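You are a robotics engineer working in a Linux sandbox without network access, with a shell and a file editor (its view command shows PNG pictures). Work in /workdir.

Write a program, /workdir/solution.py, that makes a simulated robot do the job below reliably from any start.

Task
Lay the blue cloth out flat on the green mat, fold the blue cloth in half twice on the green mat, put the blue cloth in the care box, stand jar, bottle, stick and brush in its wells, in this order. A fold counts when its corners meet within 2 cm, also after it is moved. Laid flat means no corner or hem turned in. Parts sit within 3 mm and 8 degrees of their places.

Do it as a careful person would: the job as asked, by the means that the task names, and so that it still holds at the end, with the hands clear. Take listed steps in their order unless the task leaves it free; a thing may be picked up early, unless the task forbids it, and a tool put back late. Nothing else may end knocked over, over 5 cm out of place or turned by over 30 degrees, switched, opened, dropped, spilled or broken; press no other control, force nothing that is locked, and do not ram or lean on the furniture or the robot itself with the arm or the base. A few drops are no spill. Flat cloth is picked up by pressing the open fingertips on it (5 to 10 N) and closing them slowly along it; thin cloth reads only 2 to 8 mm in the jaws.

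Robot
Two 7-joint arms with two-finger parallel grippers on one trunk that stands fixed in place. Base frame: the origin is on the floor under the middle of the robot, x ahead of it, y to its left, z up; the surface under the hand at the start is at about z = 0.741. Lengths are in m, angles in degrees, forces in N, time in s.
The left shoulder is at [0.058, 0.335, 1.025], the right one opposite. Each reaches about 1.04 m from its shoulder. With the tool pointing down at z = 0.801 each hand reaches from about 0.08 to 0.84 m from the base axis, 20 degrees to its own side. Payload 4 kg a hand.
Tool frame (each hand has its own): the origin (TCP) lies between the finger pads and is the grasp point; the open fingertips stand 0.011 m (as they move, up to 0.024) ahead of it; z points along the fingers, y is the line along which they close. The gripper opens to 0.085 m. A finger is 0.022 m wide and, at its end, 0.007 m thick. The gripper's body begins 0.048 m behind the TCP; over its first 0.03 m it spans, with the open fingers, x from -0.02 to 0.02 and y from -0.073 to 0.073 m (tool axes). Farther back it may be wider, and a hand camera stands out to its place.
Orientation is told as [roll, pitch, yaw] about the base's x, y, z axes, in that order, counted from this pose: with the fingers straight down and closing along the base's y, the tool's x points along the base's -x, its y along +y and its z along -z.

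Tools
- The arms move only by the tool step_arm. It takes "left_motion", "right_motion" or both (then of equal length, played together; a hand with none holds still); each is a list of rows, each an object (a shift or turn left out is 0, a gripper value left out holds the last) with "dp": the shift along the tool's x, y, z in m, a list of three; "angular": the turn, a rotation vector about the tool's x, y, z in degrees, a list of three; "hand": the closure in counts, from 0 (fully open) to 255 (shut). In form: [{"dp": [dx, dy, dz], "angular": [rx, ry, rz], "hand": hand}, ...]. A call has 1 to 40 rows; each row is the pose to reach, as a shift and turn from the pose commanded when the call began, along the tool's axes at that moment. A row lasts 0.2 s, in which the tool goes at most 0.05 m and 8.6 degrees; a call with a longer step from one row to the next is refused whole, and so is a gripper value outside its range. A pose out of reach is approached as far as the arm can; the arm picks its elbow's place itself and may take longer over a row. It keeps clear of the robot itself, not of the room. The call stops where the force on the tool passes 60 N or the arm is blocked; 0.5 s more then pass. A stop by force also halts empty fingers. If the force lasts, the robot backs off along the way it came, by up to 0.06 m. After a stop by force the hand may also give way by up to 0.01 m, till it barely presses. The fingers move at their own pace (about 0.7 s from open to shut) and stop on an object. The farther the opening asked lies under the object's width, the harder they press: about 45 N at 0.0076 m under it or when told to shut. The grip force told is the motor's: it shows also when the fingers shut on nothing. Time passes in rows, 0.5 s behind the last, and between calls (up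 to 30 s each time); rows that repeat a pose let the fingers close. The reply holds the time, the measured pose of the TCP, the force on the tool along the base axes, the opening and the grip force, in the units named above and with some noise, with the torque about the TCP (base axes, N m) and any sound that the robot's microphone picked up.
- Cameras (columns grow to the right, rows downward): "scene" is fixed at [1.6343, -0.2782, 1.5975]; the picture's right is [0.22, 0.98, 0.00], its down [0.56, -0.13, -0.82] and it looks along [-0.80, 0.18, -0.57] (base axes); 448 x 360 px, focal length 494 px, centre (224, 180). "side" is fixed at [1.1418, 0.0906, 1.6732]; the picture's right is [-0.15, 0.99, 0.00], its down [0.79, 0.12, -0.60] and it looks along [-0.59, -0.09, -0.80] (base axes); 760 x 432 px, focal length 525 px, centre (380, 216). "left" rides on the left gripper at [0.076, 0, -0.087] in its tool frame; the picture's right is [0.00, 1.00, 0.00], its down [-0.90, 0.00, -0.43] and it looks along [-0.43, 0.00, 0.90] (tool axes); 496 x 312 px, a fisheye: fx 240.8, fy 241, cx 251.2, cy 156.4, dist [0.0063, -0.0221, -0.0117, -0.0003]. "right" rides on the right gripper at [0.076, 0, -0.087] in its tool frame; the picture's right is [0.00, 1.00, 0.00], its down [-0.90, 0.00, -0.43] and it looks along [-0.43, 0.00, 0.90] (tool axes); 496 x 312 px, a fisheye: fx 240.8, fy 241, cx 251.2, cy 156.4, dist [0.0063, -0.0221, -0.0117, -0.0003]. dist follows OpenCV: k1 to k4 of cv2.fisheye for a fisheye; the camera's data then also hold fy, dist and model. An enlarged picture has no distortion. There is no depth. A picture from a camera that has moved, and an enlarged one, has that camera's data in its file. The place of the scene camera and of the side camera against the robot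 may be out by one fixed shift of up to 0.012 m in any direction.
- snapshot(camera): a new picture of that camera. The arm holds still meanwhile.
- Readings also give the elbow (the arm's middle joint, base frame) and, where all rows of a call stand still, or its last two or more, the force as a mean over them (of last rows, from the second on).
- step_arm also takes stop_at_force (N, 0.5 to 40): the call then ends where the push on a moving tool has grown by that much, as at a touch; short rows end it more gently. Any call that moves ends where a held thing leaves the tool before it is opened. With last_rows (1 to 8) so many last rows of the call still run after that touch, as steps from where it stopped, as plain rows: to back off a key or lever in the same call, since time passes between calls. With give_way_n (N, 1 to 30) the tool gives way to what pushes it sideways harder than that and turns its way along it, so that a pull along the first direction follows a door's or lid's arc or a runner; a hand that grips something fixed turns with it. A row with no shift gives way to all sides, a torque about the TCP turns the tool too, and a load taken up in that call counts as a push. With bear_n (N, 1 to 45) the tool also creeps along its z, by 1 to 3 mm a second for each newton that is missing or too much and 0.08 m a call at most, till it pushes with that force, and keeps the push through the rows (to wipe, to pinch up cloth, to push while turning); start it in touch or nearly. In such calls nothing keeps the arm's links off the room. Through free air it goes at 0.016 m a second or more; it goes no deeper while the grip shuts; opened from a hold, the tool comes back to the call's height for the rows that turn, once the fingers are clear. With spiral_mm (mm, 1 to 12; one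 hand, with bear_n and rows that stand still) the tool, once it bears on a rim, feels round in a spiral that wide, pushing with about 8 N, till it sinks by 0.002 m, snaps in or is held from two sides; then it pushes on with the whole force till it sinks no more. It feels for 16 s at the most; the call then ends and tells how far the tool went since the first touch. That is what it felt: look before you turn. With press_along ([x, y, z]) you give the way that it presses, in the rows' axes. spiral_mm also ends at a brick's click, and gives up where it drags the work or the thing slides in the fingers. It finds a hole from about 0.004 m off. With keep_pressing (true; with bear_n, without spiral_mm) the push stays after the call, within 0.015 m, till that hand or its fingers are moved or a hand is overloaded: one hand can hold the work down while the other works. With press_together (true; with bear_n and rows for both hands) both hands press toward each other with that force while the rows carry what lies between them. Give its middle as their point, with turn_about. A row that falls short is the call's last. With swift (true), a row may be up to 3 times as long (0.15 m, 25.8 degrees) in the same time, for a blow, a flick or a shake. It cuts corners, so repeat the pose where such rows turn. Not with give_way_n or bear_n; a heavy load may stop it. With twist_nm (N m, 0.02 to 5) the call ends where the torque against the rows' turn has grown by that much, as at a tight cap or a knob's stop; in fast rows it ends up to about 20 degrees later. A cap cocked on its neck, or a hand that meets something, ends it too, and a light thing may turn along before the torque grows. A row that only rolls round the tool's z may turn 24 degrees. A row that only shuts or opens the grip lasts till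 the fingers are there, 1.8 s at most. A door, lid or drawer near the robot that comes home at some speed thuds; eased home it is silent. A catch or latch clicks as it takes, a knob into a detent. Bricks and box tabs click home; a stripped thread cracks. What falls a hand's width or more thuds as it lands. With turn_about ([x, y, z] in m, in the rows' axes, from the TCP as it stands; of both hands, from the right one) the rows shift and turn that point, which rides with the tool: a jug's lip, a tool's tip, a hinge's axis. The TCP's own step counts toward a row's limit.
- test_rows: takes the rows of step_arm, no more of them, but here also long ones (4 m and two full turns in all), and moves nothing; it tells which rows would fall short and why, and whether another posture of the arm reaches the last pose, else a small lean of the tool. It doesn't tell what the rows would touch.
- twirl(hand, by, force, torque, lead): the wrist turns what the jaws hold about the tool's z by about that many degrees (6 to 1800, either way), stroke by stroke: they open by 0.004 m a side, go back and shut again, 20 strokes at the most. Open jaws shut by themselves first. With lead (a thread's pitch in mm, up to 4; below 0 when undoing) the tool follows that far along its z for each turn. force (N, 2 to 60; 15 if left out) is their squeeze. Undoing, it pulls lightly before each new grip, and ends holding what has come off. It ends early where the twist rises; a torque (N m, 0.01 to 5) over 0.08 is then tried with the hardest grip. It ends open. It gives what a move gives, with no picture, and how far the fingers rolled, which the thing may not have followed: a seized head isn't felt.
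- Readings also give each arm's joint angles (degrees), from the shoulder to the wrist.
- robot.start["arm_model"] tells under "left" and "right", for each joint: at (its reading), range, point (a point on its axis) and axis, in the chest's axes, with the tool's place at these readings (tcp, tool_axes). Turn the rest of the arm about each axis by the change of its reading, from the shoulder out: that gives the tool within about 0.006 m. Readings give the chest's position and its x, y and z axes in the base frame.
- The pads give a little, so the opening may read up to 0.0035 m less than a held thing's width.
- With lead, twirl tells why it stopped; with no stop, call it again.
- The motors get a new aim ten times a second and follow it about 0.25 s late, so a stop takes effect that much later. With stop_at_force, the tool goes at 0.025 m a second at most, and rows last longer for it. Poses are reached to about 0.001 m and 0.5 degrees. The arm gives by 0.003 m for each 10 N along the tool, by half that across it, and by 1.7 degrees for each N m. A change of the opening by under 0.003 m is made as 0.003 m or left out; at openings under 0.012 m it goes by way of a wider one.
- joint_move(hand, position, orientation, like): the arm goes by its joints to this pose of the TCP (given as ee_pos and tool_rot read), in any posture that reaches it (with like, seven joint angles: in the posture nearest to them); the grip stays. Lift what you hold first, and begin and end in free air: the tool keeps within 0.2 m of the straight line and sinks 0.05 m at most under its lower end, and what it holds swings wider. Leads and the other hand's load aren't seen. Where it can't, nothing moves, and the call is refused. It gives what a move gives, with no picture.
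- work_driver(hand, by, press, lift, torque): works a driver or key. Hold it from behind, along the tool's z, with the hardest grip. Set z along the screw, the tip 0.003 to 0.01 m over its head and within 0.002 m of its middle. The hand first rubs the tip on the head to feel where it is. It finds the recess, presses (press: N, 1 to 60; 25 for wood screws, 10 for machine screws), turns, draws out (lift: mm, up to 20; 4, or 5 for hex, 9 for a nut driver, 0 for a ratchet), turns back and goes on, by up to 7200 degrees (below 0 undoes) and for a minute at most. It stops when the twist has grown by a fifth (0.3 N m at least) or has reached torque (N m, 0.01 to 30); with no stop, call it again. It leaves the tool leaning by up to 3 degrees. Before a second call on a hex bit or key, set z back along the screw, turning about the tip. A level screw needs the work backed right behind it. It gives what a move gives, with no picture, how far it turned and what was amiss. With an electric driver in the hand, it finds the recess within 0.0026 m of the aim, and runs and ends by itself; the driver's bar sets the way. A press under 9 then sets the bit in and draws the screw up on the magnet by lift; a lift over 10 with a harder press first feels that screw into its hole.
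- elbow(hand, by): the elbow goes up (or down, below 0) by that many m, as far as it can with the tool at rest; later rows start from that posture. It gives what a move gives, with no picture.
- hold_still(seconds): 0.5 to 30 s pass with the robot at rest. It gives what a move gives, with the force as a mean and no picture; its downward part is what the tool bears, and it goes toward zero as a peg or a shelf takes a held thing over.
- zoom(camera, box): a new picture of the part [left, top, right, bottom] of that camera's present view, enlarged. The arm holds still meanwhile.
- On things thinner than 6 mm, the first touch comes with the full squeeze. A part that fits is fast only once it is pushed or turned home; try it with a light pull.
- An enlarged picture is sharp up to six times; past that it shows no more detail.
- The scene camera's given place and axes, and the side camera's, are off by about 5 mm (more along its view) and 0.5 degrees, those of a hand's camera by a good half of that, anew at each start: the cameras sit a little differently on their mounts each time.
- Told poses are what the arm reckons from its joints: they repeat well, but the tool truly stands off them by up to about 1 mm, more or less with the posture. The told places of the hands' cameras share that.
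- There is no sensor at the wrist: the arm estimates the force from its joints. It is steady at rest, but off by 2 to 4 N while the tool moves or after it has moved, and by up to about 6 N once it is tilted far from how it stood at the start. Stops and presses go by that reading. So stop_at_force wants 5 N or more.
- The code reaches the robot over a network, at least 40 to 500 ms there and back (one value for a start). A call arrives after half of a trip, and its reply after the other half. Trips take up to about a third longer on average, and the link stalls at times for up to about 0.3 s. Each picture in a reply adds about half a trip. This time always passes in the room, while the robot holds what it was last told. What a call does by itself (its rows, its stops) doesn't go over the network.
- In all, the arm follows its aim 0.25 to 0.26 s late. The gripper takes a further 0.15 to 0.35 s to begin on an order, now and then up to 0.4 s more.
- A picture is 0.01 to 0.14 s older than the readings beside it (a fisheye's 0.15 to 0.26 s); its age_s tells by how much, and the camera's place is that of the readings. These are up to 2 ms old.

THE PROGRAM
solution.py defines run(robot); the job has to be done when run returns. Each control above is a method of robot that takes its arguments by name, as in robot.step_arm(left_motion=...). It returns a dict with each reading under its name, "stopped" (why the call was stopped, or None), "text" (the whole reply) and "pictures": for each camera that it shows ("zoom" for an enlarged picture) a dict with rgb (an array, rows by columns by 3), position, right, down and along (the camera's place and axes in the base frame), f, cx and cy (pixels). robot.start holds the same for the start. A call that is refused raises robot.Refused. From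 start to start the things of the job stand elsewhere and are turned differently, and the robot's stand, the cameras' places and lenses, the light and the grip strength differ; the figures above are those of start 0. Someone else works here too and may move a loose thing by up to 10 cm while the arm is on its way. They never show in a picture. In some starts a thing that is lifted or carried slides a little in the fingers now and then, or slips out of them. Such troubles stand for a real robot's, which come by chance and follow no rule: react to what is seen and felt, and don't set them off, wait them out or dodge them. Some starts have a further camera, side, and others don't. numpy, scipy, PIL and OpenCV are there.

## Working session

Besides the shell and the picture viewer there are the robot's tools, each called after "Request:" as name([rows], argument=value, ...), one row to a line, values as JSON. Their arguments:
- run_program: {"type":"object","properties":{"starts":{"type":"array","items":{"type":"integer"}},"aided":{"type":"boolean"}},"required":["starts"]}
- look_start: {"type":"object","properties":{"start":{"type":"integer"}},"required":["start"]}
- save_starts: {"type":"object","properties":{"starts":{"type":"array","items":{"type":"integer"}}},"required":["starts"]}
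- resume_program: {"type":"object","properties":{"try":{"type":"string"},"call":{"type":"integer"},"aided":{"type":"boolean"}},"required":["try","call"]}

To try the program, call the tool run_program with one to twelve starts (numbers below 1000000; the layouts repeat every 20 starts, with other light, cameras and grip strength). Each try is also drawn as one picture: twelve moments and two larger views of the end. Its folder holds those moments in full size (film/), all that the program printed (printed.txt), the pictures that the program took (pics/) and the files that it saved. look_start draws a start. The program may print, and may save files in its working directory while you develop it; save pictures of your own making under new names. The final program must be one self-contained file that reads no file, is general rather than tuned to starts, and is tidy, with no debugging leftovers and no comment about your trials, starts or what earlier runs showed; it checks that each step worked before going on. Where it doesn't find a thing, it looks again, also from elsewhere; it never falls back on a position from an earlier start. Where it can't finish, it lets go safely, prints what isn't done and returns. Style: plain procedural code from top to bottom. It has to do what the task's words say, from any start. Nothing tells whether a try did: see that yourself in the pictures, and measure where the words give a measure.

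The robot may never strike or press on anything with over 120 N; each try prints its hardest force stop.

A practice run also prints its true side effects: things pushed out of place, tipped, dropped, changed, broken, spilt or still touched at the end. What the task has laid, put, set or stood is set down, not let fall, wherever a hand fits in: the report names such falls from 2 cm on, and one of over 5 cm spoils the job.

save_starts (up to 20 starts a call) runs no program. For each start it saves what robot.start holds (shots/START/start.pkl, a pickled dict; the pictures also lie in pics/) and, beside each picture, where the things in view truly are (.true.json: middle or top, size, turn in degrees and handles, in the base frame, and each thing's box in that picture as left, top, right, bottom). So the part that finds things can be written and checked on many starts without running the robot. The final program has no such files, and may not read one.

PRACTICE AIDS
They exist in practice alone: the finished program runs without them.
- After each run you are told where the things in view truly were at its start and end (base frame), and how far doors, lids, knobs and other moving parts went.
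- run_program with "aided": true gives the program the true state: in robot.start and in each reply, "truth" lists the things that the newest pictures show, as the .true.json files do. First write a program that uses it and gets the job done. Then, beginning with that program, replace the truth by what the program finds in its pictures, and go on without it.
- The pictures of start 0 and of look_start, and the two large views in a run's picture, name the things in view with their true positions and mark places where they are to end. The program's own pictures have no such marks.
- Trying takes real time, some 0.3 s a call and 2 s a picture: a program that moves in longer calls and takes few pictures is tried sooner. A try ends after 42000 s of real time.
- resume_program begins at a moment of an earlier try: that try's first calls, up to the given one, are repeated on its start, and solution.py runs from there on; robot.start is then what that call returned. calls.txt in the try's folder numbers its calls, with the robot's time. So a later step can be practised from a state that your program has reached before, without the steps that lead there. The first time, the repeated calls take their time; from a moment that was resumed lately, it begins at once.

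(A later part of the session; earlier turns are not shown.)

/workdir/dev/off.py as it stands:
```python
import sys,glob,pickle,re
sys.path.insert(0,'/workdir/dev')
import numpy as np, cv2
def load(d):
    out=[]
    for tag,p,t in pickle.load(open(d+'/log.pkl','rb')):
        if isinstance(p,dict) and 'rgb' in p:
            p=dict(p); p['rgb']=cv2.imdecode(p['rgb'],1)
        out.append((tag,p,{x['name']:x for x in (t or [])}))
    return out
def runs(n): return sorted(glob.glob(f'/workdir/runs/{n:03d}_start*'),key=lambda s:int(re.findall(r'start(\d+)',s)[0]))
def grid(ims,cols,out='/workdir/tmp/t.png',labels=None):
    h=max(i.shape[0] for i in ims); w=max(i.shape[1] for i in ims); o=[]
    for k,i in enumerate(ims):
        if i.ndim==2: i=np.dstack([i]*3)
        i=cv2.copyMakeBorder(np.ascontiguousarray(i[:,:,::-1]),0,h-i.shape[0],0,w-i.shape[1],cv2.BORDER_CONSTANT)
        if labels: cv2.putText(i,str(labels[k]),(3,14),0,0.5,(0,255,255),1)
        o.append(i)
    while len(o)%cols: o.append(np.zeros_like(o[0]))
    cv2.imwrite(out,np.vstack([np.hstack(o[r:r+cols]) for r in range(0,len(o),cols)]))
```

Request:
run_program(starts=[52,53,54,56,59,44,58,47,50,43,46,49], aided=true)

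```text
start 52: the program ran to its end; ended at 658 s after 308 calls; force stops 0; side effects: none; picture: runs/044_start52/film.png
truly, at the start (base frame, m): blue cloth middle [0.713, 0.323, 0.759], its own corners [[0.598, 0.373, 0.741], [0.691, 0.337, 0.74], [0.861, 0.322, 0.741], [0.672, 0.295, 0.741]], 27% lying open; green mat top [0.61, 0.0, 0.741], turned -90.0 degrees; care box top [0.615, -0.345, 0.746], turned -90.0 degrees; polish jar middle [0.488, 0.265, 0.763], turned -58.0 degrees; dip bottle middle [0.478, 0.441, 0.777], turned 162.0 degrees; rouge stick middle [0.429, 0.347, 0.769], turned -129.0 degrees; dusting brush middle [0.505, 0.332, 0.777], turned -176.0 degrees; walnut care box middle [0.58, -0.345, 0.755], turned -90.0 degrees
truly, at the end (base frame, m): blue cloth middle [0.616, -0.341, 0.749], its own corners [[0.688, -0.266, 0.751], [0.686, -0.275, 0.758], [0.691, -0.272, 0.747], [0.69, -0.264, 0.748]], 27% lying open; green mat top [0.61, 0.0, 0.741], turned -90.0 degrees; care box top [0.615, -0.345, 0.746], turned -90.0 degrees; polish jar middle [0.477, -0.274, 0.773], turned -59.0 degrees; dip bottle middle [0.476, -0.332, 0.787], turned 163.0 degrees; rouge stick middle [0.476, -0.381, 0.779], turned -130.0 degrees; dusting brush middle [0.476, -0.428, 0.787], turned -175.0 degrees; walnut care box middle [0.58, -0.345, 0.755], turned -90.0 degrees
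  ! 186.4 spread_fingers/lift stopped in row 4 (right hand): the held thing left the tool; the comma 
done ['jar', 'bottle', 'stick', 'brush'] wall (0.13, 649.5)

start 53: the program ran to its end; ended at 459 s after 241 calls; force stops 0; side effects: none; picture: runs/044_start53/film.png
truly, at the start (base frame, m): blue cloth middle [0.749, 0.252, 0.758], its own corners [[0.657, 0.335, 0.748], [0.724, 0.258, 0.74], [0.906, 0.21, 0.741], [0.673, 0.228, 0.744]], 30% lying open; green mat top [0.61, 0.0, 0.741], turned -90.0 degrees; care box top [0.615, -0.345, 0.746], turned -90.0 degrees; polish jar middle [0.689, 0.389, 0.763], turned -101.0 degrees; dip bottle middle [0.574, 0.256, 0.777], turned 81.0 degrees; rouge stick middle [0.492, 0.294, 0.769], turned -165.0 degrees; dusting brush middle [0.452, 0.439, 0.777], turned 69.0 degrees; walnut care box middle [0.58, -0.345, 0.755], turned -90.0 degrees
truly, at the end (base frame, m): blue cloth middle [0.585, 0.001, 0.747], its own corners [[0.572, 0.115, 0.743], [0.518, -0.107, 0.749], [0.737, -0.122, 0.742], [0.685, 0.168, 0.742]], 69% lying open; green mat top [0.61, 0.0, 0.741], turned -90.0 degrees; care box top [0.615, -0.345, 0.746], turned -90.0 degrees; polish jar middle [0.689, 0.389, 0.763], turned -101.0 degrees; dip bottle middle [0.574, 0.256, 0.777], turned 81.0 degrees; rouge stick middle [0.492, 0.294, 0.769], turned -165.0 degrees; dusting brush middle [0.452, 0.439, 0.777], turned 69.0 degrees; walnut care box middle [0.58, -0.345, 0.755], turned -90.0 degrees
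  ! 176.1 spread_fingers/lift stopped in row 4 (left hand): the held thing left the tool; the comman 
Stopped: the cloth could not be laid flat. Not in the box: blue cloth, jar, bottle, stick, brush.
done [] wall (0.16, 38.8)

start 54: the program ran to its end; ended at 524 s after 267 calls; force stops 0; side effects: none; picture: runs/044_start54/film.png
truly, at the start (base frame, m): blue cloth middle [0.784, 0.129, 0.759], its own corners [[0.684, 0.187, 0.741], [0.757, 0.134, 0.741], [0.944, 0.111, 0.741], [0.74, 0.118, 0.755]], 24% lying open; green mat top [0.66, -0.1, 0.741], turned -90.0 degrees; care box top [0.665, -0.445, 0.746], turned -90.0 degrees; polish jar middle [0.49, 0.242, 0.763], turned -56.0 degrees; dip bottle middle [0.589, 0.166, 0.777], turned 71.0 degrees; rouge stick middle [0.728, 0.282, 0.769], turned 176.0 degrees; dusting brush middle [0.498, 0.157, 0.777], turned 17.0 degrees
truly, at the end (base frame, m): blue cloth middle [0.667, -0.44, 0.749], its own corners [[0.746, -0.365, 0.751], [0.736, -0.367, 0.751], [0.742, -0.369, 0.747], [0.741, -0.368, 0.747]], 27% lying open; green mat top [0.66, -0.1, 0.741], turned -90.0 degrees; care box top [0.666, -0.445, 0.746], turned -90.0 degrees; polish jar middle [0.528, -0.372, 0.773], turned -56.0 degrees; dip bottle middle [0.527, -0.433, 0.787], turned 72.0 degrees; rouge stick middle [0.528, -0.483, 0.779], turned 175.0 degrees; dusting brush middle [0.527, -0.527, 0.787], turned 17.0 degrees; walnut care box middle [0.63, -0.445, 0.755], turned -90.0 degrees
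done ['jar', 'bottle', 'stick', 'brush'] wall (0.159, 516.3)

start 56: the program ran to its end; ended at 458 s after 259 calls; force stops 0; side effects: none; picture: runs/044_start56/film.png
truly, at the start (base frame, m): blue cloth middle [0.63, 0.254, 0.762], its own corners [[0.535, 0.315, 0.741], [0.631, 0.268, 0.741], [0.769, 0.227, 0.741], [0.576, 0.26, 0.768]], 21% lying open; green mat top [0.51, -0.05, 0.741], turned -90.0 degrees; care box top [0.515, -0.395, 0.746], turned -90.0 degrees; polish jar middle [0.454, 0.294, 0.763], turned -1.0 degrees; dip bottle middle [0.498, 0.218, 0.777], turned 175.0 degrees; rouge stick middle [0.495, 0.349, 0.769], turned 155.0 degrees; dusting brush middle [0.365, 0.316, 0.777], turned 23.0 degrees; walnut care box middle [0.48, -0.395, 0.755], turned -90.0 degrees
truly, at the end (base frame, m): blue cloth middle [0.49, -0.07, 0.758], its own corners [[0.489, 0.013, 0.75], [0.565, -0.121, 0.742], [0.572, -0.055, 0.742], [0.457, -0.02, 0.742]], 30% lying open; green mat top [0.51, -0.05, 0.741], turned -90.0 degrees; care box top [0.515, -0.395, 0.746], turned -90.0 degrees; polish jar middle [0.454, 0.294, 0.763], turned -1.0 degrees; dip bottle middle [0.498, 0.218, 0.777], turned 175.0 degrees; rouge stick middle [0.495, 0.349, 0.769], turned 155.0 degrees; dusting brush middle [0.365, 0.316, 0.777], turned 23.0 degrees; walnut care box middle [0.48, -0.395, 0.755], turned -90.0 degrees
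  ! 222.0 spread_fingers/lift stopped in row 3 (right hand): the held thing left the tool; the comma 
  ! 328.6 put_cloth_away/let_go stopped in row 2 (right hand): the held thing left the tool; the comma 
  ! 412.2 pinch/lift stopped in row 2 (right hand): the held thing left the tool; the comma 
Stopped: the cloth could not be laid flat. Not in the box: blue cloth, jar, bottle, stick, brush.
done [] wall (0.167, 308.6)

start 59: the program ran to its end; ended at 469 s after 216 calls; force stops 0; side effects: none; picture: runs/044_start59/film.png
truly, at the start (base frame, m): blue cloth middle [0.799, 0.238, 0.756], its own corners [[0.698, 0.295, 0.741], [0.78, 0.246, 0.741], [0.955, 0.207, 0.741], [0.766, 0.155, 0.743]], 25% lying open; green mat top [0.66, 0.0, 0.741], turned -90.0 degrees; care box top [0.665, -0.345, 0.746], turned -90.0 degrees; polish jar middle [0.554, 0.43, 0.763], turned -158.0 degrees; dip bottle middle [0.68, 0.409, 0.777], turned 107.0 degrees; rouge stick middle [0.649, 0.263, 0.769], turned 64.0 degrees; dusting brush middle [0.485, 0.46, 0.777], turned -1.0 degrees; walnut care box middle [0.63, -0.345, 0.755], turned -90.0 degrees
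truly, at the end (base frame, m): blue cloth middle [0.586, -0.053, 0.749], its own corners [[0.51, -0.155, 0.766], [0.718, -0.048, 0.752], [0.512, 0.129, 0.744], [0.675, -0.065, 0.745]], 41% lying open; green mat top [0.66, 0.0, 0.741], turned -90.0 degrees; care box top [0.665, -0.345, 0.746], turned -90.0 degrees; polish jar middle [0.554, 0.43, 0.763], turned -158.0 degrees; dip bottle middle [0.68, 0.409, 0.777], turned 107.0 degrees; rouge stick middle [0.649, 0.263, 0.769], turned 64.0 degrees; dusting brush middle [0.485, 0.46, 0.777], turned -1.0 degrees; walnut care box middle [0.63, -0.345, 0.755], turned -90.0 degrees
Stopped: the cloth could not be laid flat. Not in the box: blue cloth, jar, bottle, stick, brush.
done [] wall (0.195, 76.3)

start 44: the program ran to its end; ended at 481 s after 230 calls; force stops 0; side effects: none; picture: runs/044_start44/film.png
truly, at the start (base frame, m): blue cloth middle [0.75, 0.194, 0.758], its own corners [[0.632, 0.23, 0.741], [0.715, 0.162, 0.741], [0.896, 0.226, 0.741], [0.72, 0.146, 0.741]], 27% lying open; green mat top [0.61, -0.1, 0.741], turned -90.0 degrees; care box top [0.615, -0.445, 0.746], turned -90.0 degrees; polish jar middle [0.516, 0.341, 0.763], turned 37.0 degrees; dip bottle middle [0.445, 0.187, 0.777], turned -8.0 degrees; rouge stick middle [0.426, 0.27, 0.769], turned -152.0 degrees; dusting brush middle [0.559, 0.205, 0.777], turned 16.0 degrees; walnut care box middle [0.58, -0.445, 0.755], turned -90.0 degrees
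truly, at the end (base frame, m): blue cloth middle [0.525, -0.175, 0.75], its own corners [[0.664, -0.212, 0.742], [0.68, -0.195, 0.745], [0.424, -0.237, 0.763], [0.432, -0.263, 0.742]], 37% lying open; green mat top [0.61, -0.1, 0.741], turned -90.0 degrees; care box top [0.615, -0.445, 0.746], turned -90.0 degrees; polish jar middle [0.516, 0.341, 0.763], turned 37.0 degrees; dip bottle middle [0.445, 0.187, 0.777], turned -8.0 degrees; rouge stick middle [0.426, 0.27, 0.769], turned -152.0 degrees; dusting brush middle [0.559, 0.205, 0.777], turned 16.0 degrees; walnut care box middle [0.58, -0.445, 0.755], turned -90.0 degrees
  ! 390.9 pinch/lift stopped in row 2 (right hand): the held thing left the tool; the comma 
Stopped: the cloth could not be laid flat. Not in the box: blue cloth, jar, bottle, stick, brush.
done [] wall (0.211, 282.4)

start 58: the program ran to its end; ended at 552 s after 283 calls; force stops 0; side effects: none; picture: runs/044_start58/film.png
truly, at the start (base frame, m): blue cloth middle [0.674, 0.253, 0.756], its own corners [[0.553, 0.274, 0.741], [0.65, 0.244, 0.741], [0.796, 0.306, 0.741], [0.668, 0.153, 0.741]], 27% lying open; green mat top [0.56, -0.1, 0.741], turned -90.0 degrees; care box top [0.565, -0.445, 0.746], turned -90.0 degrees; polish jar middle [0.523, 0.321, 0.763], turned 146.0 degrees; dip bottle middle [0.53, 0.16, 0.777], turned 143.0 degrees; rouge stick middle [0.449, 0.273, 0.769], turned 174.0 degrees; dusting brush middle [0.38, 0.194, 0.777], turned -115.0 degrees
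truly, at the end (base frame, m): blue cloth middle [0.558, -0.08, 0.746], its own corners [[0.691, 0.075, 0.742], [0.448, 0.063, 0.742], [0.453, -0.234, 0.742], [0.688, -0.235, 0.742]], 76% lying open; green mat top [0.56, -0.1, 0.741], turned -90.0 degrees; care box top [0.565, -0.445, 0.746], turned -90.0 degrees; polish jar middle [0.523, 0.321, 0.763], turned 146.0 degrees; dip bottle middle [0.53, 0.16, 0.777], turned 143.0 degrees; rouge stick middle [0.449, 0.273, 0.769], turned 174.0 degrees; dusting brush middle [0.38, 0.194, 0.777], turned -115.0 degrees; walnut care box middle [0.53, -0.445, 0.755], turned -90.0 degrees
  ! 316.3 spread_fingers/lift stopped in row 3 (left hand): the held thing left the tool; the comman 
Stopped: the cloth could not be laid flat. Not in the box: blue cloth, jar, bottle, stick, brush.
done [] wall (0.269, 25.4)

start 47: the program ran to its end; ended at 547 s after 299 calls; force stops 0; side effects: none; picture: runs/044_start47/film.png
truly, at the start (base frame, m): blue cloth middle [0.707, 0.236, 0.76], its own corners [[0.594, 0.257, 0.741], [0.676, 0.227, 0.74], [0.841, 0.278, 0.741], [0.679, 0.177, 0.741]], 24% lying open; green mat top [0.61, -0.05, 0.741], turned -90.0 degrees; care box top [0.615, -0.395, 0.746], turned -90.0 degrees; polish jar middle [0.455, 0.283, 0.763], turned -108.0 degrees; dip bottle middle [0.606, 0.359, 0.777], turned -47.0 degrees; rouge stick middle [0.669, 0.375, 0.769], turned -21.0 degrees; dusting brush middle [0.575, 0.298, 0.777], turned 87.0 degrees
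truly, at the end (base frame, m): blue cloth middle [0.616, -0.389, 0.749], its own corners [[0.693, -0.312, 0.748], [0.684, -0.317, 0.749], [0.686, -0.319, 0.747], [0.691, -0.313, 0.747]], 27% lying open; green mat top [0.61, -0.05, 0.741], turned -90.0 degrees; care box top [0.616, -0.395, 0.746], turned -90.0 degrees; polish jar middle [0.477, -0.322, 0.773], turned -108.0 degrees; dip bottle middle [0.477, -0.382, 0.787], turned -46.0 degrees; rouge stick middle [0.477, -0.432, 0.779], turned -24.0 degrees; dusting brush middle [0.477, -0.476, 0.787], turned -46.0 degrees; walnut care box middle [0.58, -0.395, 0.755], turned -90.0 degrees
  ! 461.4 set_down/bring stopped in row 11 (left hand): the held thing left the tool; the comma 
done ['jar', 'bottle', 'stick', 'brush'] wall (0.128, 531.4)

start 50: the program ran to its end; ended at 456 s after 260 calls; force stops 0; side effects: none; picture: runs/044_start50/film.png
truly, at the start (base frame, m): blue cloth middle [0.833, 0.165, 0.76], its own corners [[0.727, 0.224, 0.741], [0.81, 0.17, 0.741], [0.972, 0.124, 0.741], [0.776, 0.123, 0.741]], 28% lying open; green mat top [0.71, -0.1, 0.741], turned -90.0 degrees; care box top [0.715, -0.445, 0.746], turned -90.0 degrees; polish jar middle [0.667, 0.325, 0.763], turned 136.0 degrees; dip bottle middle [0.539, 0.364, 0.777], turned -157.0 degrees; rouge stick middle [0.6, 0.279, 0.769], turned -126.0 degrees; dusting brush middle [0.598, 0.155, 0.777], turned 33.0 degrees; walnut care box middle [0.68, -0.445, 0.755], turned -90.0 degrees
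truly, at the end (base frame, m): blue cloth middle [0.812, 0.097, 0.761], its own corners [[0.894, 0.107, 0.742], [0.883, 0.084, 0.764], [0.783, -0.014, 0.742], [0.886, 0.107, 0.742]], 16% lying open; green mat top [0.71, -0.1, 0.741], turned -90.0 degrees; care box top [0.715, -0.445, 0.746], turned -90.0 degrees; polish jar middle [0.667, 0.325, 0.763], turned 136.0 degrees; dip bottle middle [0.539, 0.364, 0.777], turned -157.0 degrees; rouge stick middle [0.6, 0.279, 0.769], turned -126.0 degrees; dusting brush middle [0.598, 0.155, 0.777], turned 33.0 degrees; walnut care box middle [0.68, -0.445, 0.755], turned -90.0 degrees
  ! 164.9 spread_fingers/lift stopped in row 4 (left hand): the held thing left the tool; the comman 
  ! 361.6 pinch/lift stopped in row 2 (left hand): the held thing left the tool; the comman 
Stopped: the cloth could not be laid flat. Not in the box: blue cloth, jar, bottle, stick, brush.
done [] wall (0.233, 29.7)

start 43: the program ran to its end; ended at 432 s after 242 calls; force stops 0; side effects: none; picture: runs/044_start43/film.png
truly, at the start (base frame, m): blue cloth middle [0.662, 0.196, 0.76], its own corners [[0.535, 0.237, 0.743], [0.641, 0.211, 0.741], [0.783, 0.225, 0.741], [0.626, 0.105, 0.742]], 28% lying open; green mat top [0.56, -0.05, 0.741], turned -90.0 degrees; care box top [0.565, -0.395, 0.746], turned -90.0 degrees; polish jar middle [0.419, 0.383, 0.763], turned 174.0 degrees; dip bottle middle [0.533, 0.378, 0.777], turned 17.0 degrees; rouge stick middle [0.445, 0.229, 0.769], turned 25.0 degrees; dusting brush middle [0.377, 0.237, 0.777], turned -53.0 degrees; walnut care box middle [0.53, -0.395, 0.755], turned -90.0 degrees
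truly, at the end (base frame, m): blue cloth middle [0.648, 0.036, 0.744], its own corners [[0.756, 0.038, 0.746], [0.743, 0.033, 0.752], [0.745, 0.027, 0.742], [0.751, 0.031, 0.743]], 27% lying open; green mat top [0.56, -0.05, 0.741], turned -90.0 degrees; care box top [0.565, -0.395, 0.746], turned -90.0 degrees; polish jar middle [0.419, 0.383, 0.763], turned 174.0 degrees; dip bottle middle [0.533, 0.378, 0.777], turned 17.0 degrees; rouge stick middle [0.445, 0.229, 0.769], turned 25.0 degrees; dusting brush middle [0.377, 0.237, 0.777], turned -53.0 degrees; walnut care box middle [0.53, -0.395, 0.755], turned -90.0 degrees
  ! 152.8 spread_fingers/lift stopped in row 3 (right hand): the held thing left the tool; the comma 
  ! 342.6 put_cloth_away/let_go stopped in row 2 (right hand): the held thing left the tool; the comma 
Stopped: the cloth could not be folded and stowed. Not in the box: blue cloth, jar, bottle, stick, brush.
done [] wall (0.184, 264.0)

start 46: the program ran to its end; ended at 499 s after 259 calls; force stops 0; side effects: none; picture: runs/044_start46/film.png
truly, at the start (base frame, m): blue cloth middle [0.674, 0.183, 0.755], its own corners [[0.549, 0.17, 0.743], [0.65, 0.178, 0.741], [0.818, 0.254, 0.741], [0.642, 0.12, 0.741]], 27% lying open; green mat top [0.56, -0.1, 0.741], turned -90.0 degrees; care box top [0.565, -0.445, 0.746], turned -90.0 degrees; polish jar middle [0.378, 0.197, 0.763], turned -167.0 degrees; dip bottle middle [0.388, 0.259, 0.777], turned -66.0 degrees; rouge stick middle [0.548, 0.151, 0.769], turned 75.0 degrees; dusting brush middle [0.593, 0.341, 0.777], turned 109.0 degrees; walnut care box middle [0.53, -0.445, 0.755], turned -90.0 degrees
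truly, at the end (base frame, m): blue cloth middle [0.558, -0.091, 0.745], its own corners [[0.466, -0.251, 0.742], [0.67, -0.243, 0.742], [0.706, 0.061, 0.746], [0.484, 0.06, 0.744]], 77% lying open; green mat top [0.56, -0.1, 0.741], turned -90.0 degrees; care box top [0.565, -0.445, 0.746], turned -90.0 degrees; polish jar middle [0.378, 0.197, 0.763], turned -167.0 degrees; dip bottle middle [0.388, 0.259, 0.777], turned -66.0 degrees; rouge stick middle [0.548, 0.151, 0.769], turned 75.0 degrees; dusting brush middle [0.593, 0.341, 0.777], turned 109.0 degrees; walnut care box middle [0.53, -0.445, 0.755], turned -90.0 degrees
  ! 273.8 lift_double/lift stopped in row 2 (left hand): the held thing left the tool; the comman 
Stopped: the cloth could not be laid flat. Not in the box: blue cloth, jar, bottle, stick, brush.
done [] wall (0.215, 315.6)

start 49: the program ran to its end; ended at 567 s after 338 calls; force stops 0; side effects: none; picture: runs/044_start49/film.png
truly, at the start (base frame, m): blue cloth middle [0.734, 0.141, 0.758], its own corners [[0.625, 0.186, 0.741], [0.713, 0.167, 0.74], [0.871, 0.123, 0.741], [0.707, 0.061, 0.743]], 24% lying open; green mat top [0.61, -0.15, 0.741], turned -90.0 degrees; care box top [0.615, -0.495, 0.746], turned -90.0 degrees; polish jar middle [0.52, 0.123, 0.763], turned -129.0 degrees; dip bottle middle [0.481, 0.258, 0.777], turned 50.0 degrees; rouge stick middle [0.434, 0.146, 0.769], turned 85.0 degrees; dusting brush middle [0.629, 0.244, 0.777], turned 178.0 degrees; walnut care box middle [0.58, -0.495, 0.755], turned -90.0 degrees
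truly, at the end (base frame, m): blue cloth middle [0.613, -0.492, 0.749], its own corners [[0.686, -0.41, 0.748], [0.683, -0.433, 0.75], [0.685, -0.414, 0.747], [0.682, -0.413, 0.747]], 26% lying open; green mat top [0.61, -0.15, 0.741], turned -90.0 degrees; care box top [0.615, -0.495, 0.746], turned -90.0 degrees; polish jar middle [0.477, -0.422, 0.773], turned -130.0 degrees; dip bottle middle [0.477, -0.483, 0.787], turned 47.0 degrees; rouge stick middle [0.476, -0.533, 0.779], turned 101.0 degrees; dusting brush middle [0.476, -0.578, 0.787], turned -173.0 degrees; walnut care box middle [0.58, -0.495, 0.755], turned -90.0 degrees
  ! 141.4 spread_fingers/lift stopped in row 3 (right hand): the held thing left the tool; the comma 
  ! 374.1 put_in_well/bring stopped in row 15 (right hand): the held thing left the tool; the comm 
  ! 414.1 put_in_well/bring stopped in row 13 (right hand): the held thing left the tool; the comm 
  ! 441.6 set_down/bring stopped in row 6 (right hand): the held thing left the tool; the comma 
done ['jar', 'bottle', 'stick', 'brush'] wall (0.219, 256.6)
```

```bash
cd /workdir; for s in 53 56 59 44 58 50; do echo == $s; cut -c1-150 runs/044_start$s/notes.txt | grep -v -E "refined|threads|stretch|taut|level|unwind" | awk '$2!="cloth" || 1' | sed -E 's/sides.*gaps/g/' | head -44; done
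```

```text
== 53
54.4 cloth (0.3, [102, 279, 108, 188, 59, 234]) g [17, 20, 2, 31] slack 266
54.4 haul
74.8 cloth (0.66, [107, 317, 262, 305, 339, 272]) g [5, 9, 8, 20] slack 145
77.4 tug [0.2777, 0.1618]
91.8 cloth (0.75, [164, 326, 273, 313, 389, 274]) g [9, 5, 3, 1] slack 86
91.8 hem [0.6528, 0.1288] [0.6533, -0.1555] 1.0 neat True 0
109.7 pinch ('l', 0.0026, 6.8) ('r', 0.0019, 23.0)
131.4 cloth (0.72, [232, 386, 313, 301, 381, 228]) g [3, 6, 1, 4] slack 92
147.2 cloth (0.8, [252, 399, 312, 304, 396, 251]) g [2, 7, 3, 5] slack 67
162.9 cloth (0.88, [279, 415, 311, 309, 413, 271]) g [6, 8, 4, 4] slack 43
180.5 cloth (0.98, [307, 442, 311, 306, 433, 314]) g [3, 4, 3, 5] slack 10
196.7 pinch ('l', 0.0019, 22.6) ('r', 0.0019, 23.1)
211.0 cloth (0.5, [6, 319, 315, 314, 310, 4]) g [4, 2, 2, 6] slack 168
211.0 FOLDS 0 (0.5, [6, 319, 315, 314, 310, 4])
216.9 top [0.0, 0.0] (0.5, [6, 319, 315, 314, 310, 4]) [[-160, 2], [-155, 0], [159, 0], [155, -2]]
228.5 followed 0.002
244.1 under [-19.6, 0.0] True 0.0038
251.3 double 0.0019 0.0038
269.8 cloth (0.27, [17, 16, 11, 4, 8, 8]) g [2, 6, 4, 5] slack 156
269.8 FOLDS 1 (0.27, [17, 16, 11, 4, 8, 8])
272.4 top [0.0, 0.0] (0.27, [17, 16, 11, 4, 8, 8]) [[9, 5], [-5, -3], [-3, -5], [-1, 3]]
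280.3 nip 0.0019
298.8 cloth (0.28, [21, 17, 8, 6, 16, 14]) g [13, 3, 2, 4] slack 165
298.8 FOLDS 2 (0.28, [21, 17, 8, 6, 16, 14])
301.5 top [0.0, 0.0] (0.28, [21, 17, 8, 6, 16, 14]) [[6, 9], [-4, -9], [1, -7], [-2, 7]]
312.0 pinch ('r', 0.0019, 22.3)
336.1 cloth (0.28, [158, 85, 45, 130, 183, 129]) g [18, 33, 33, 33] slack 269
336.1 haul
358.1 cloth (0.22, [97, 72, 38, 39, 122, 103]) g [2, 1, 27, 14] slack 234
358.1 haul
379.1 cloth (0.27, [232, 178, 38, 56, 267, 213]) g [3, 9, 8, 36] slack 240
379.1 haul
390.1 pinch ('r', 0.0019, 22.3)
400.2 cloth (0.37, [187, 197, 70, 97, 251, 267]) g [26, 7, 45, 7] slack 201
403.1 tug [0.1386, 0.226]
415.2 cloth (0.42, [194, 223, 53, 96, 247, 267]) g [18, 8, 14, 16] slack 176
415.2 hem [0.6425, 0.2091] [0.4551, 0.1321] -1.0 neat False 0
434.4 pinch ('l', 0.0026, 2.6) ('r', 0.0019, 22.6)
== 56
41.3 cloth (0.21, [107, 250, 74, 144, 62, 198]) g [23, 9, 3, 9] slack 212
41.3 haul
64.0 cloth (0.55, [62, 291, 271, 299, 325, 266]) g [6, 25, 15, 24] slack 219
67.2 tug [0.2729, 0.1029]
80.3 cloth (0.62, [116, 301, 269, 313, 366, 266]) g [14, 8, 2, 1] slack 160
80.3 hem [0.539, 0.0765] [0.5272, -0.1987] 1.0 neat True 0
96.6 pinch ('l', 0.0019, 23.7) ('r', 0.0019, 23.9)
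118.5 cloth (0.71, [233, 385, 315, 306, 386, 224]) g [2, 2, 1, 5] slack 104
133.7 cloth (0.83, [269, 404, 314, 310, 411, 255]) g [4, 8, 1, 5] slack 58
148.0 cloth (0.94, [307, 431, 314, 309, 436, 295]) g [1, 6, 2, 5] slack 22
148.0 hem [0.4087, 0.1098] [0.4159, -0.1714] -1.0 neat True 0
163.1 pinch ('l', 0.0019, 23.9) ('r', 0.0019, 24.1)
183.2 cloth (0.74, [234, 392, 306, 315, 382, 229]) g [6, 2, 7, 2] slack 93
197.3 cloth (0.82, [255, 405, 308, 315, 396, 248]) g [7, 3, 6, 3] slack 69
211.3 cloth (0.9, [288, 427, 310, 315, 415, 276]) g [4, 7, 1, 4] slack 38
226.5 cloth (0.97, [303, 439, 311, 315, 436, 308]) g [6, 2, 4, 4] slack 12
240.0 pinch ('l', 0.0019, 24.0) ('r', 0.0019, 23.9)
254.5 cloth (0.52, [2, 316, 315, 314, 313, 2]) g [4, 6, 1, 3] slack 170
254.5 FOLDS 0 (0.52, [2, 316, 315, 314, 313, 2])
259.9 top [0.0, 0.0] (0.52, [2, 316, 315, 314, 313, 2]) [[-158, 0], [-156, 0], [158, 0], [157, 0]]
273.5 followed 0.004
287.4 under [-19.6983, 0.2739] -0.021 0.0045
298.9 double 0.0026 0.0045
316.8 cloth (0.27, [10, 9, 6, 4, 5, 5]) g [2, 6, 2, 5] slack 151
316.8 FOLDS 1 (0.27, [10, 9, 6, 4, 5, 5])
319.1 top [0.0, 0.0] (0.27, [10, 9, 6, 4, 5, 5]) [[4, 4], [-3, -3], [-1, -3], [-1, 2]]
327.4 nip 0.0
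335.0 cloth (0.27, [15, 8, 5, 8, 14, 7]) g [3, 6, 1, 8] slack 156
335.0 FOLDS 2 (0.27, [15, 8, 5, 8, 14, 7])
337.4 top [0.0, 0.0] (0.27, [15, 8, 5, 8, 14, 7]) [[3, 5], [-1, -9], [0, -2], [-2, 5]]
345.3 nip 0.0
351.7 cloth (0.27, [13, 9, 6, 5, 12, 8]) g [3, 6, 1, 3] slack 155
351.7 FOLDS 2 (0.27, [13, 9, 6, 5, 12, 8])
354.1 top [0.0, 0.0] (0.27, [13, 9, 6, 5, 12, 8]) [[3, 6], [-1, -7], [0, -3], [-2, 4]]
361.8 nip 0.0
368.2 cloth (0.27, [22, 9, 6, 14, 22, 8]) g [3, 8, 1, 7] slack 155
368.2 FOLDS 2 (0.27, [22, 9, 6, 14, 22, 8])
370.6 top [0.0, 0.0] (0.27, [22, 9, 6, 14, 22, 8]) [[2, 8], [3, -14], [-1, -1], [-4, 7]]
378.2 nip 0.0064
396.4 cloth (0.28, [47, 9, 3, 39, 45, 6]) g [4, 5, 8, 14] slack 164
396.4 FOLDS 2 (0.28, [47, 9, 3, 39, 45, 6])
398.8 top [0.0, 0.0] (0.28, [47, 9, 3, 39, 45, 6]) [[1, 14], [0, -33], [0, 6], [-1, 12]]
413.2 pinch ('r', 0.0, 19.5)
433.8 pinch ('r', 0.0016, 23.8)
== 59
52.2 cloth (0.25, [96, 272, 156, 179, 92, 196]) g [23, 6, 7, 19] slack 229
52.2 haul
73.7 cloth (0.66, [104, 322, 314, 303, 386, 306]) g [7, 29, 5, 40] slack 181
76.3 tug [0.3316, 0.1427]
91.0 cloth (0.74, [154, 335, 311, 313, 417, 301]) g [1, 18, 5, 24] slack 137
91.0 hem [0.6382, 0.1235] [0.55, -0.1282] -1.0 neat True 0
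107.9 pinch ('l', 0.002, 29.4) ('r', 0.002, 30.0)
130.5 cloth (0.41, [43, 181, 291, 213, 334, 221]) g [6, 39, 15, 6] slack 201
130.5 hem [0.6521, 0.0977] [0.5958, -0.108] 1.0 neat False 0
150.7 pinch ('l', 0.0033, 3.3) ('r', 0.002, 30.0)
174.6 cloth (0.54, [255, 209, 207, 94, 329, 237]) g [19, 16, 1, 41] slack 175
174.6 hem [0.7219, 0.1178] [0.6646, -0.0871] 1.0 neat True 0
190.3 pinch ('l', 0.002, 29.5) ('r', 0.0023, 9.6)
215.9 cloth (0.42, [289, 240, 115, 52, 358, 307]) g [15, 19, 15, 1] slack 197
215.9 hem [0.6634, 0.114] [0.6743, -0.1086] -1.0 neat True 0
233.4 pinch ('l', 0.0026, 29.7) ('r', 0.0023, 29.4)
256.2 cloth (0.35, [293, 265, 49, 158, 332, 283]) g [3, 20, 2, 23] slack 252
256.2 haul
283.6 cloth (0.25, [246, 64, 63, 182, 229, 62]) g [10, 43, 9, 29] slack 208
283.6 haul
300.9 pinch ('l', 0.004, 3.1)
313.0 cloth (0.28, [287, 155, 75, 185, 303, 133]) g [11, 2, 1, 8] slack 221
313.0 hem [0.7709, 0.1502] [0.6743, -0.0414] 1.0 neat False 0
328.4 pinch ('l', 0.0076, 21.0) ('r', 0.0036, 4.7)
355.0 cloth (0.41, [272, 185, 67, 138, 280, 217]) g [32, 43, 2, 5] slack 212
355.0 hem [0.6275, 0.0669] [0.7115, -0.1148] -1.0 neat False 0
366.2 pinch ('l', 0.002, 29.5) ('r', 0.0017, 29.4)
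389.8 cloth (0.56, [265, 206, 85, 281, 332, 284]) g [30, 7, 8, 21] slack 194
389.8 hem [0.5813, 0.1314] [0.5581, -0.1216] -1.0 neat True 0
405.4 pinch ('l', 0.002, 29.7) ('r', 0.0017, 29.9)
428.8 cloth (0.4, [229, 238, 40, 235, 249, 274]) g [7, 18, 59, 51] slack 310
428.8 hem [0.5955, 0.0768] [0.6082, -0.124] -1.0 neat False 0
445.0 pinch ('l', 0.004, 4.1) ('r', 0.002, 29.6)
== 44
53.5 cloth (0.27, [107, 264, 122, 192, 17, 193]) g [6, 25, 2, 57] slack 209
53.5 haul
77.2 cloth (0.8, [159, 348, 287, 310, 387, 296]) g [4, 6, 1, 3] slack 85
77.2 hem [0.6258, 0.0618] [0.6647, -0.2169] 1.0 neat True 0
100.1 pinch ('l', 0.002, 40.1) ('r', 0.002, 39.5)
122.5 cloth (0.73, [228, 397, 315, 301, 378, 242]) g [3, 3, 4, 3] slack 96
138.8 cloth (0.83, [256, 419, 315, 307, 397, 272]) g [4, 2, 4, 8] slack 64
155.6 cloth (0.94, [287, 441, 315, 307, 420, 310]) g [3, 1, 5, 5] slack 28
172.4 cloth (0.98, [313, 445, 315, 308, 436, 309]) g [4, 2, 5, 3] slack 9
193.9 pinch ('l', 0.002, 39.8) ('r', 0.002, 39.6)
210.1 cloth (0.5, [15, 326, 315, 314, 303, 13]) g [5, 11, 2, 1] slack 172
210.1 FOLDS 0 (0.5, [15, 326, 315, 314, 303, 13])
216.7 top [0.0, 0.0] (0.5, [15, 326, 315, 314, 303, 13]) [[-163, -4], [-151, 4], [163, 4], [152, -4]]
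232.0 followed 0.009
242.6 followed 0.001
258.5 under [-19.7988, 0.2402] True 0.002
271.9 double 0.002 0.002
289.7 cloth (0.25, [24, 47, 10, 44, 20, 37]) g [6, 6, 5, 9] slack 166
289.7 FOLDS 1 (0.25, [24, 47, 10, 44, 20, 37])
292.8 top [0.0, 0.0] (0.25, [24, 47, 10, 44, 20, 37]) [[15, 9], [10, -14], [-30, 0], [6, 5]]
301.5 nip 0.0017
318.3 cloth (0.25, [29, 45, 9, 49, 27, 36]) g [7, 7, 4, 9] slack 174
318.3 FOLDS 2 (0.25, [29, 45, 9, 49, 27, 36])
321.5 top [0.0, 0.0] (0.25, [29, 45, 9, 49, 27, 36]) [[3, 16], [23, -5], [-24, -19], [-1, 8]]
324.4 cloth (0.25, [29, 45, 9, 49, 27, 36]) g [6, 8, 5, 8] slack 176
324.4 haul
348.8 cloth (0.44, [19, 220, 185, 235, 201, 38]) g [13, 7, 16, 9] slack 169
348.8 hem [0.7233, 0.0355] [0.5843, -0.1459] -1.0 neat False 0
366.1 pinch ('l', 0.0036, 4.7) ('r', 0.0, 31.7)
374.1 cloth (0.43, [20, 248, 197, 265, 214, 52]) g [12, 19, 2, 18] slack 177
374.1 hem [0.7186, 0.0316] [0.5851, -0.1397] -1.0 neat False 1
392.2 pinch ('l', 0.0023, 39.8) ('r', 0.0, 31.9)
400.3 cloth (0.42, [32, 286, 209, 305, 231, 81]) g [24, 16, 1, 30] slack 188
400.3 hem [0.808, -0.0132] [0.6074, -0.1504] 1.0 neat False 2
417.5 pinch ('l', 0.002, 39.7) ('r', 0.0, 32.2)
425.8 cloth (0.41, [25, 271, 212, 287, 229, 59]) g [14, 21, 6, 22] slack 188
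425.8 haul
452.1 cloth (0.23, [35, 143, 140, 163, 167, 39]) g [12, 12, 12, 16] slack 190
452.1 haul
468.8 pinch ('r', 0.0036, 4.5)
== 58
39.8 cloth (0.27, [102, 245, 167, 159, 93, 199]) g [15, 30, 7, 29] slack 227
39.8 haul
60.5 cloth (0.86, [173, 336, 311, 309, 432, 315]) g [4, 5, 3, 10] slack 98
60.5 hem [0.5825, 0.0918] [0.634, -0.1832] 1.0 neat True 0
78.4 pinch ('l', 0.0019, 11.5) ('r', 0.0019, 34.1)
99.2 cloth (0.74, [234, 392, 311, 305, 380, 232]) g [9, 3, 3, 5] slack 85
112.6 cloth (0.84, [266, 408, 312, 305, 401, 257]) g [9, 12, 2, 2] slack 55
126.8 cloth (0.95, [303, 432, 313, 306, 427, 293]) g [7, 8, 4, 2] slack 19
141.8 cloth (0.96, [301, 438, 314, 299, 427, 309]) g [5, 6, 4, 3] slack 21
141.8 hem [0.4466, 0.0606] [0.45, -0.2241] -1.0 neat True 0
156.9 pinch ('l', 0.0019, 33.4) ('r', 0.0024, 4.9)
176.8 cloth (0.71, [211, 382, 309, 308, 374, 226]) g [5, 3, 7, 8] slack 107
190.2 cloth (0.76, [232, 395, 312, 308, 384, 238]) g [6, 3, 5, 9] slack 88
203.8 cloth (0.82, [260, 409, 315, 307, 392, 245]) g [6, 5, 3, 7] slack 69
217.9 cloth (0.88, [290, 422, 311, 306, 400, 255]) g [6, 15, 3, 8] slack 61
232.3 cloth (0.95, [309, 438, 315, 306, 420, 283]) g [8, 7, 4, 7] slack 30
246.7 cloth (0.97, [306, 438, 316, 308, 424, 288]) g [7, 7, 3, 8] slack 23
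246.7 hem [0.6229, 0.0529] [0.6179, -0.2299] 1.0 neat True 0
257.5 pinch ('l', 0.0019, 33.8) ('r', 0.0019, 33.6)
277.9 cloth (0.73, [230, 389, 317, 302, 378, 223]) g [9, 3, 2, 8] slack 96
291.8 cloth (0.79, [254, 397, 317, 303, 392, 234]) g [11, 4, 3, 6] slack 81
305.4 cloth (0.86, [283, 403, 316, 304, 409, 243]) g [16, 4, 4, 9] slack 66
320.6 cloth (0.94, [307, 428, 316, 307, 427, 278]) g [9, 6, 3, 9] slack 29
334.0 cloth (0.95, [305, 439, 318, 295, 426, 305]) g [8, 4, 4, 7] slack 18
349.5 pinch ('l', 0.0013, 33.3) ('r', 0.0019, 34.2)
364.0 cloth (0.51, [28, 332, 318, 310, 296, 14]) g [22, 1, 1, 13] slack 179
364.0 FOLDS 0 (0.51, [28, 332, 318, 310, 296, 14])
369.4 top [0.0, 0.0] (0.51, [28, 332, 318, 310, 296, 14]) [[-168, -1], [-145, 15], [164, -9], [150, -6]]
371.8 cloth (0.51, [28, 332, 318, 310, 296, 14]) g [24, 2, 1, 12] slack 179
371.8 hem [0.4887, -0.0099] [0.472, -0.2923] -1.0 neat True 0
387.3 pinch ('l', 0.0016, 33.9) ('r', 0.0016, 33.8)
407.4 cloth (0.55, [77, 350, 317, 303, 293, 107]) g [4, 4, 8, 29] slack 171
407.4 hem [0.56, 0.0736] [0.581, -0.2117] 1.0 neat True 0
419.1 pinch ('l', 0.0019, 10.3) ('r', 0.0019, 33.7)
439.5 cloth (0.75, [241, 393, 305, 310, 378, 226]) g [3, 7, 3, 9] slack 93
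455.1 cloth (0.83, [264, 408, 306, 311, 396, 253]) g [0, 12, 3, 7] slack 66
471.9 cloth (0.88, [305, 430, 296, 311, 393, 254]) g [1, 21, 4, 11] slack 64
487.3 cloth (0.93, [309, 432, 294, 311, 416, 285]) g [1, 14, 5, 9] slack 32
502.5 cloth (0.95, [309, 432, 293, 311, 425, 299]) g [3, 10, 5, 9] slack 24
517.0 cloth (0.96, [309, 432, 292, 311, 428, 303]) g [3, 9, 5, 9] slack 24
517.0 hem [0.4369, 0.0446] [0.4497, -0.238] -1.0 neat True 0
532.0 pinch ('l', 0.0016, 33.5) ('r', 0.0019, 33.5)
== 50
41.2 cloth (0.28, [99, 265, 112, 168, 58, 196]) g [6, 69, 23, 33] slack 302
41.2 haul
60.8 cloth (0.78, [169, 350, 274, 311, 380, 288]) g [4, 6, 3, 1] slack 78
60.8 hem [0.7161, 0.0415] [0.7505, -0.2378] 1.0 neat True 0
76.9 pinch ('l', 0.0021, 41.7) ('r', 0.0015, 41.8)
98.1 cloth (0.78, [227, 405, 314, 303, 374, 250]) g [12, 1, 4, 4] slack 86
111.8 cloth (0.86, [251, 422, 314, 299, 385, 277]) g [12, 1, 4, 7] slack 60
111.8 hem [0.6002, 0.0731] [0.5834, -0.2086] -1.0 neat True 0
121.4 pinch ('l', 0.0015, 41.7) ('r', 0.0021, 42.2)
141.1 cloth (0.77, [242, 400, 303, 311, 381, 240]) g [5, 8, 9, 8] slack 82
154.6 cloth (0.87, [267, 415, 307, 311, 398, 262]) g [5, 13, 5, 9] slack 52
169.1 cloth (0.96, [297, 433, 307, 311, 425, 299]) g [5, 10, 3, 9] slack 15
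182.9 pinch ('l', 0.0025, 4.5) ('r', 0.0021, 42.0)
196.4 cloth (0.51, [8, 319, 305, 312, 298, 15]) g [9, 8, 2, 2] slack 172
196.4 FOLDS 0 (0.51, [8, 319, 305, 312, 298, 15])
201.3 top [0.0, 0.0] (0.51, [8, 319, 305, 312, 298, 15]) [[-158, -1], [-151, 2], [161, -3], [147, 3]]
214.2 followed 0.006
221.5 followed 0.0
229.9 under [-13.5033, -0.2623] True 0.0021
242.1 double 0.0021 0.0021
257.6 cloth (0.28, [17, 29, 37, 14, 22, 9]) g [23, 3, 1, 4] slack 158
257.6 FOLDS 1 (0.28, [17, 29, 37, 14, 22, 9])
259.8 top [0.0, 0.0] (0.28, [17, 29, 37, 14, 22, 9]) [[-10, 18], [-6, 2], [4, -8], [11, -12]]
262.0 cloth (0.28, [17, 29, 37, 14, 22, 9]) g [23, 4, 1, 3] slack 158
262.0 haul
278.4 cloth (0.33, [40, 147, 101, 165, 128, 54]) g [37, 3, 1, 7] slack 182
278.4 haul
297.7 cloth (0.34, [38, 31, 99, 65, 128, 103]) g [59, 18, 13, 10] slack 198
297.7 haul
320.1 pinch ('l', 0.0025, 42.1)
332.6 cloth (0.25, [12, 195, 89, 187, 83, 236]) g [10, 31, 9, 5] slack 202
332.6 haul
350.0 cloth (0.33, [37, 320, 75, 296, 97, 297]) g [28, 1, 36, 17] slack 250
350.0 hem [0.7217, 0.0464] [0.6203, -0.1361] -1.0 neat False 0
362.6 pinch ('l', 0.0, 33.8) ('r', 0.0015, 41.7)
369.5 cloth (0.32, [44, 300, 73, 277, 101, 273]) g [20, 39, 1, 64] slack 236
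369.5 haul
388.7 cloth (0.3, [38, 258, 58, 238, 93, 270]) g [22, 7, 8, 27] slack 244
388.7 haul
407.3 pinch ('l', 0.0025, 42.0)
418.7 cloth (0.32, [42, 283, 77, 260, 98, 244]) g [35, 14, 40, 20] slack 241
418.7 haul
436.8 cloth (0.26, [138, 156, 90, 81, 226, 228]) g [23, 13, 18, 23] slack 202
436.8 haul
```

```bash
cd /workdir && for s in 43 46 49 52 54 47; do echo == $s; cut -c1-150 runs/044_start$s/notes.txt | grep -E "FOLDS|nip|under|followed|hem |tug|haul|double" | sed -E 's/under \[[^]]*\]/u/; s/hem \[.*\] /hem /; s/^[0-9.]+ //' | tr '\n' '|' | cut -c1-900; echo; done; cat dev/show.py; python3 dev/show.py 44 300 6 corner 53,56,44,58
```

```text
== 43
haul|hem 1.0 neat True 0|FOLDS 0 (0.5, [13, 319, 313, 308, 302, 9])|followed 0.005|u True 0.0028|double 0.0032 0.0028|FOLDS 1 (0.27, [13, 11, 8, 11, 11, 3])|nip 0.0|FOLDS 2 (0.27, [16, 13, 8, 11, 13, 5])|nip 0.0|FOLDS 2 (0.27, [15, 13, 7, 11, 13, 7])|nip 0.0|FOLDS 2 (0.27, [15, 13, 7, 11, 13, 6])|nip 0.0|FOLDS 2 (0.27, [19, 13, 8, 13, 15, 6])|nip 0.0|FOLDS 2 (0.27, [18, 14, 7, 12, 15, 7])|nip 0.0|FOLDS 2 (0.27, [18, 14, 8, 12, 14, 6])|nip 0.0|FOLDS 2 (0.27, [18, 15, 8, 12, 15, 7])|nip 0.0004|FOLDS 2 (0.27, [15, 16, 9, 12, 12, 7])|

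== 46
haul|hem 1.0 neat True 0|FOLDS 0 (0.49, [33, 322, 315, 291, 284, 8])|followed 0.005|u 0.001 0.0016|followed -0.001|u True 0.002|double 0.0024 0.002|FOLDS 1 (0.27, [20, 63, 48, 55, 46, 19])|haul|haul|hem 1.0 neat True 0|hem -1.0 neat True 0|hem 1.0 neat True 0|

== 49
haul|hem 1.0 neat True 0|FOLDS 0 (0.5, [10, 322, 316, 313, 307, 6])|followed 0.001|u True 0.0047|double 0.0032 0.0047|FOLDS 1 (0.26, [13, 7, 7, 8, 7, 5])|nip 0.0032|FOLDS 2 (0.26, [23, 4, 5, 19, 20, 3])|

== 52
haul|hem 1.0 neat True 0|hem -1.0 neat True 0|FOLDS 0 (0.49, [9, 317, 312, 310, 305, 5])|followed 0.005|u True 0.0027|double 0.0027 0.0027|FOLDS 1 (0.27, [11, 8, 2, 10, 11, 6])|nip 0.0043|FOLDS 2 (0.27, [12, 8, 4, 12, 15, 8])|

== 54
haul|tug [0.2652, 0.1603]|hem 1.0 neat True 0|FOLDS 0 (0.5, [4, 318, 315, 315, 312, 4])|followed 0.002|u True 0.0035|double 0.0032 0.0035|FOLDS 1 (0.27, [10, 9, 8, 6, 5, 2])|nip 0.0032|FOLDS 2 (0.27, [10, 7, 7, 7, 6, 1])|

== 47
haul|tug [0.3218, 0.1356]|hem 1.0 neat True 0|FOLDS 0 (0.49, [6, 316, 317, 311, 312, 7])|followed 0.002|u True 0.0045|double 0.0024 0.0045|FOLDS 1 (0.27, [10, 13, 4, 4, 7, 9])|nip 0.0029|FOLDS 2 (0.27, [9, 10, 2, 4, 8, 9])|

import sys; sys.path.insert(0,'/workdir/dev')
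from off import *
n=list(map(int,sys.argv[1].split(","))); w=int(sys.argv[2]); cols=int(sys.argv[3]); pat=sys.argv[4] if len(sys.argv)>4 else '.'; st=sys.argv[5].split(',') if len(sys.argv)>5 else None
ims=[];lab=[]
for d in sum((runs(k) for k in n),[]):
    s=d.split('start')[-1]
    if st and s not in st: continue
    for i,(tag,p,t) in enumerate(load(d)):
        if re.search(pat,tag) and isinstance(p,dict) and 'rgb' in p:
            k=w/max(p['rgb'].shape[:2]); ims.append(cv2.resize(p['rgb'],None,fx=k,fy=k,interpolation=cv2.INTER_AREA)); lab.append(f'{s} {i} {tag}')
grid(ims,cols,labels=lab)
```

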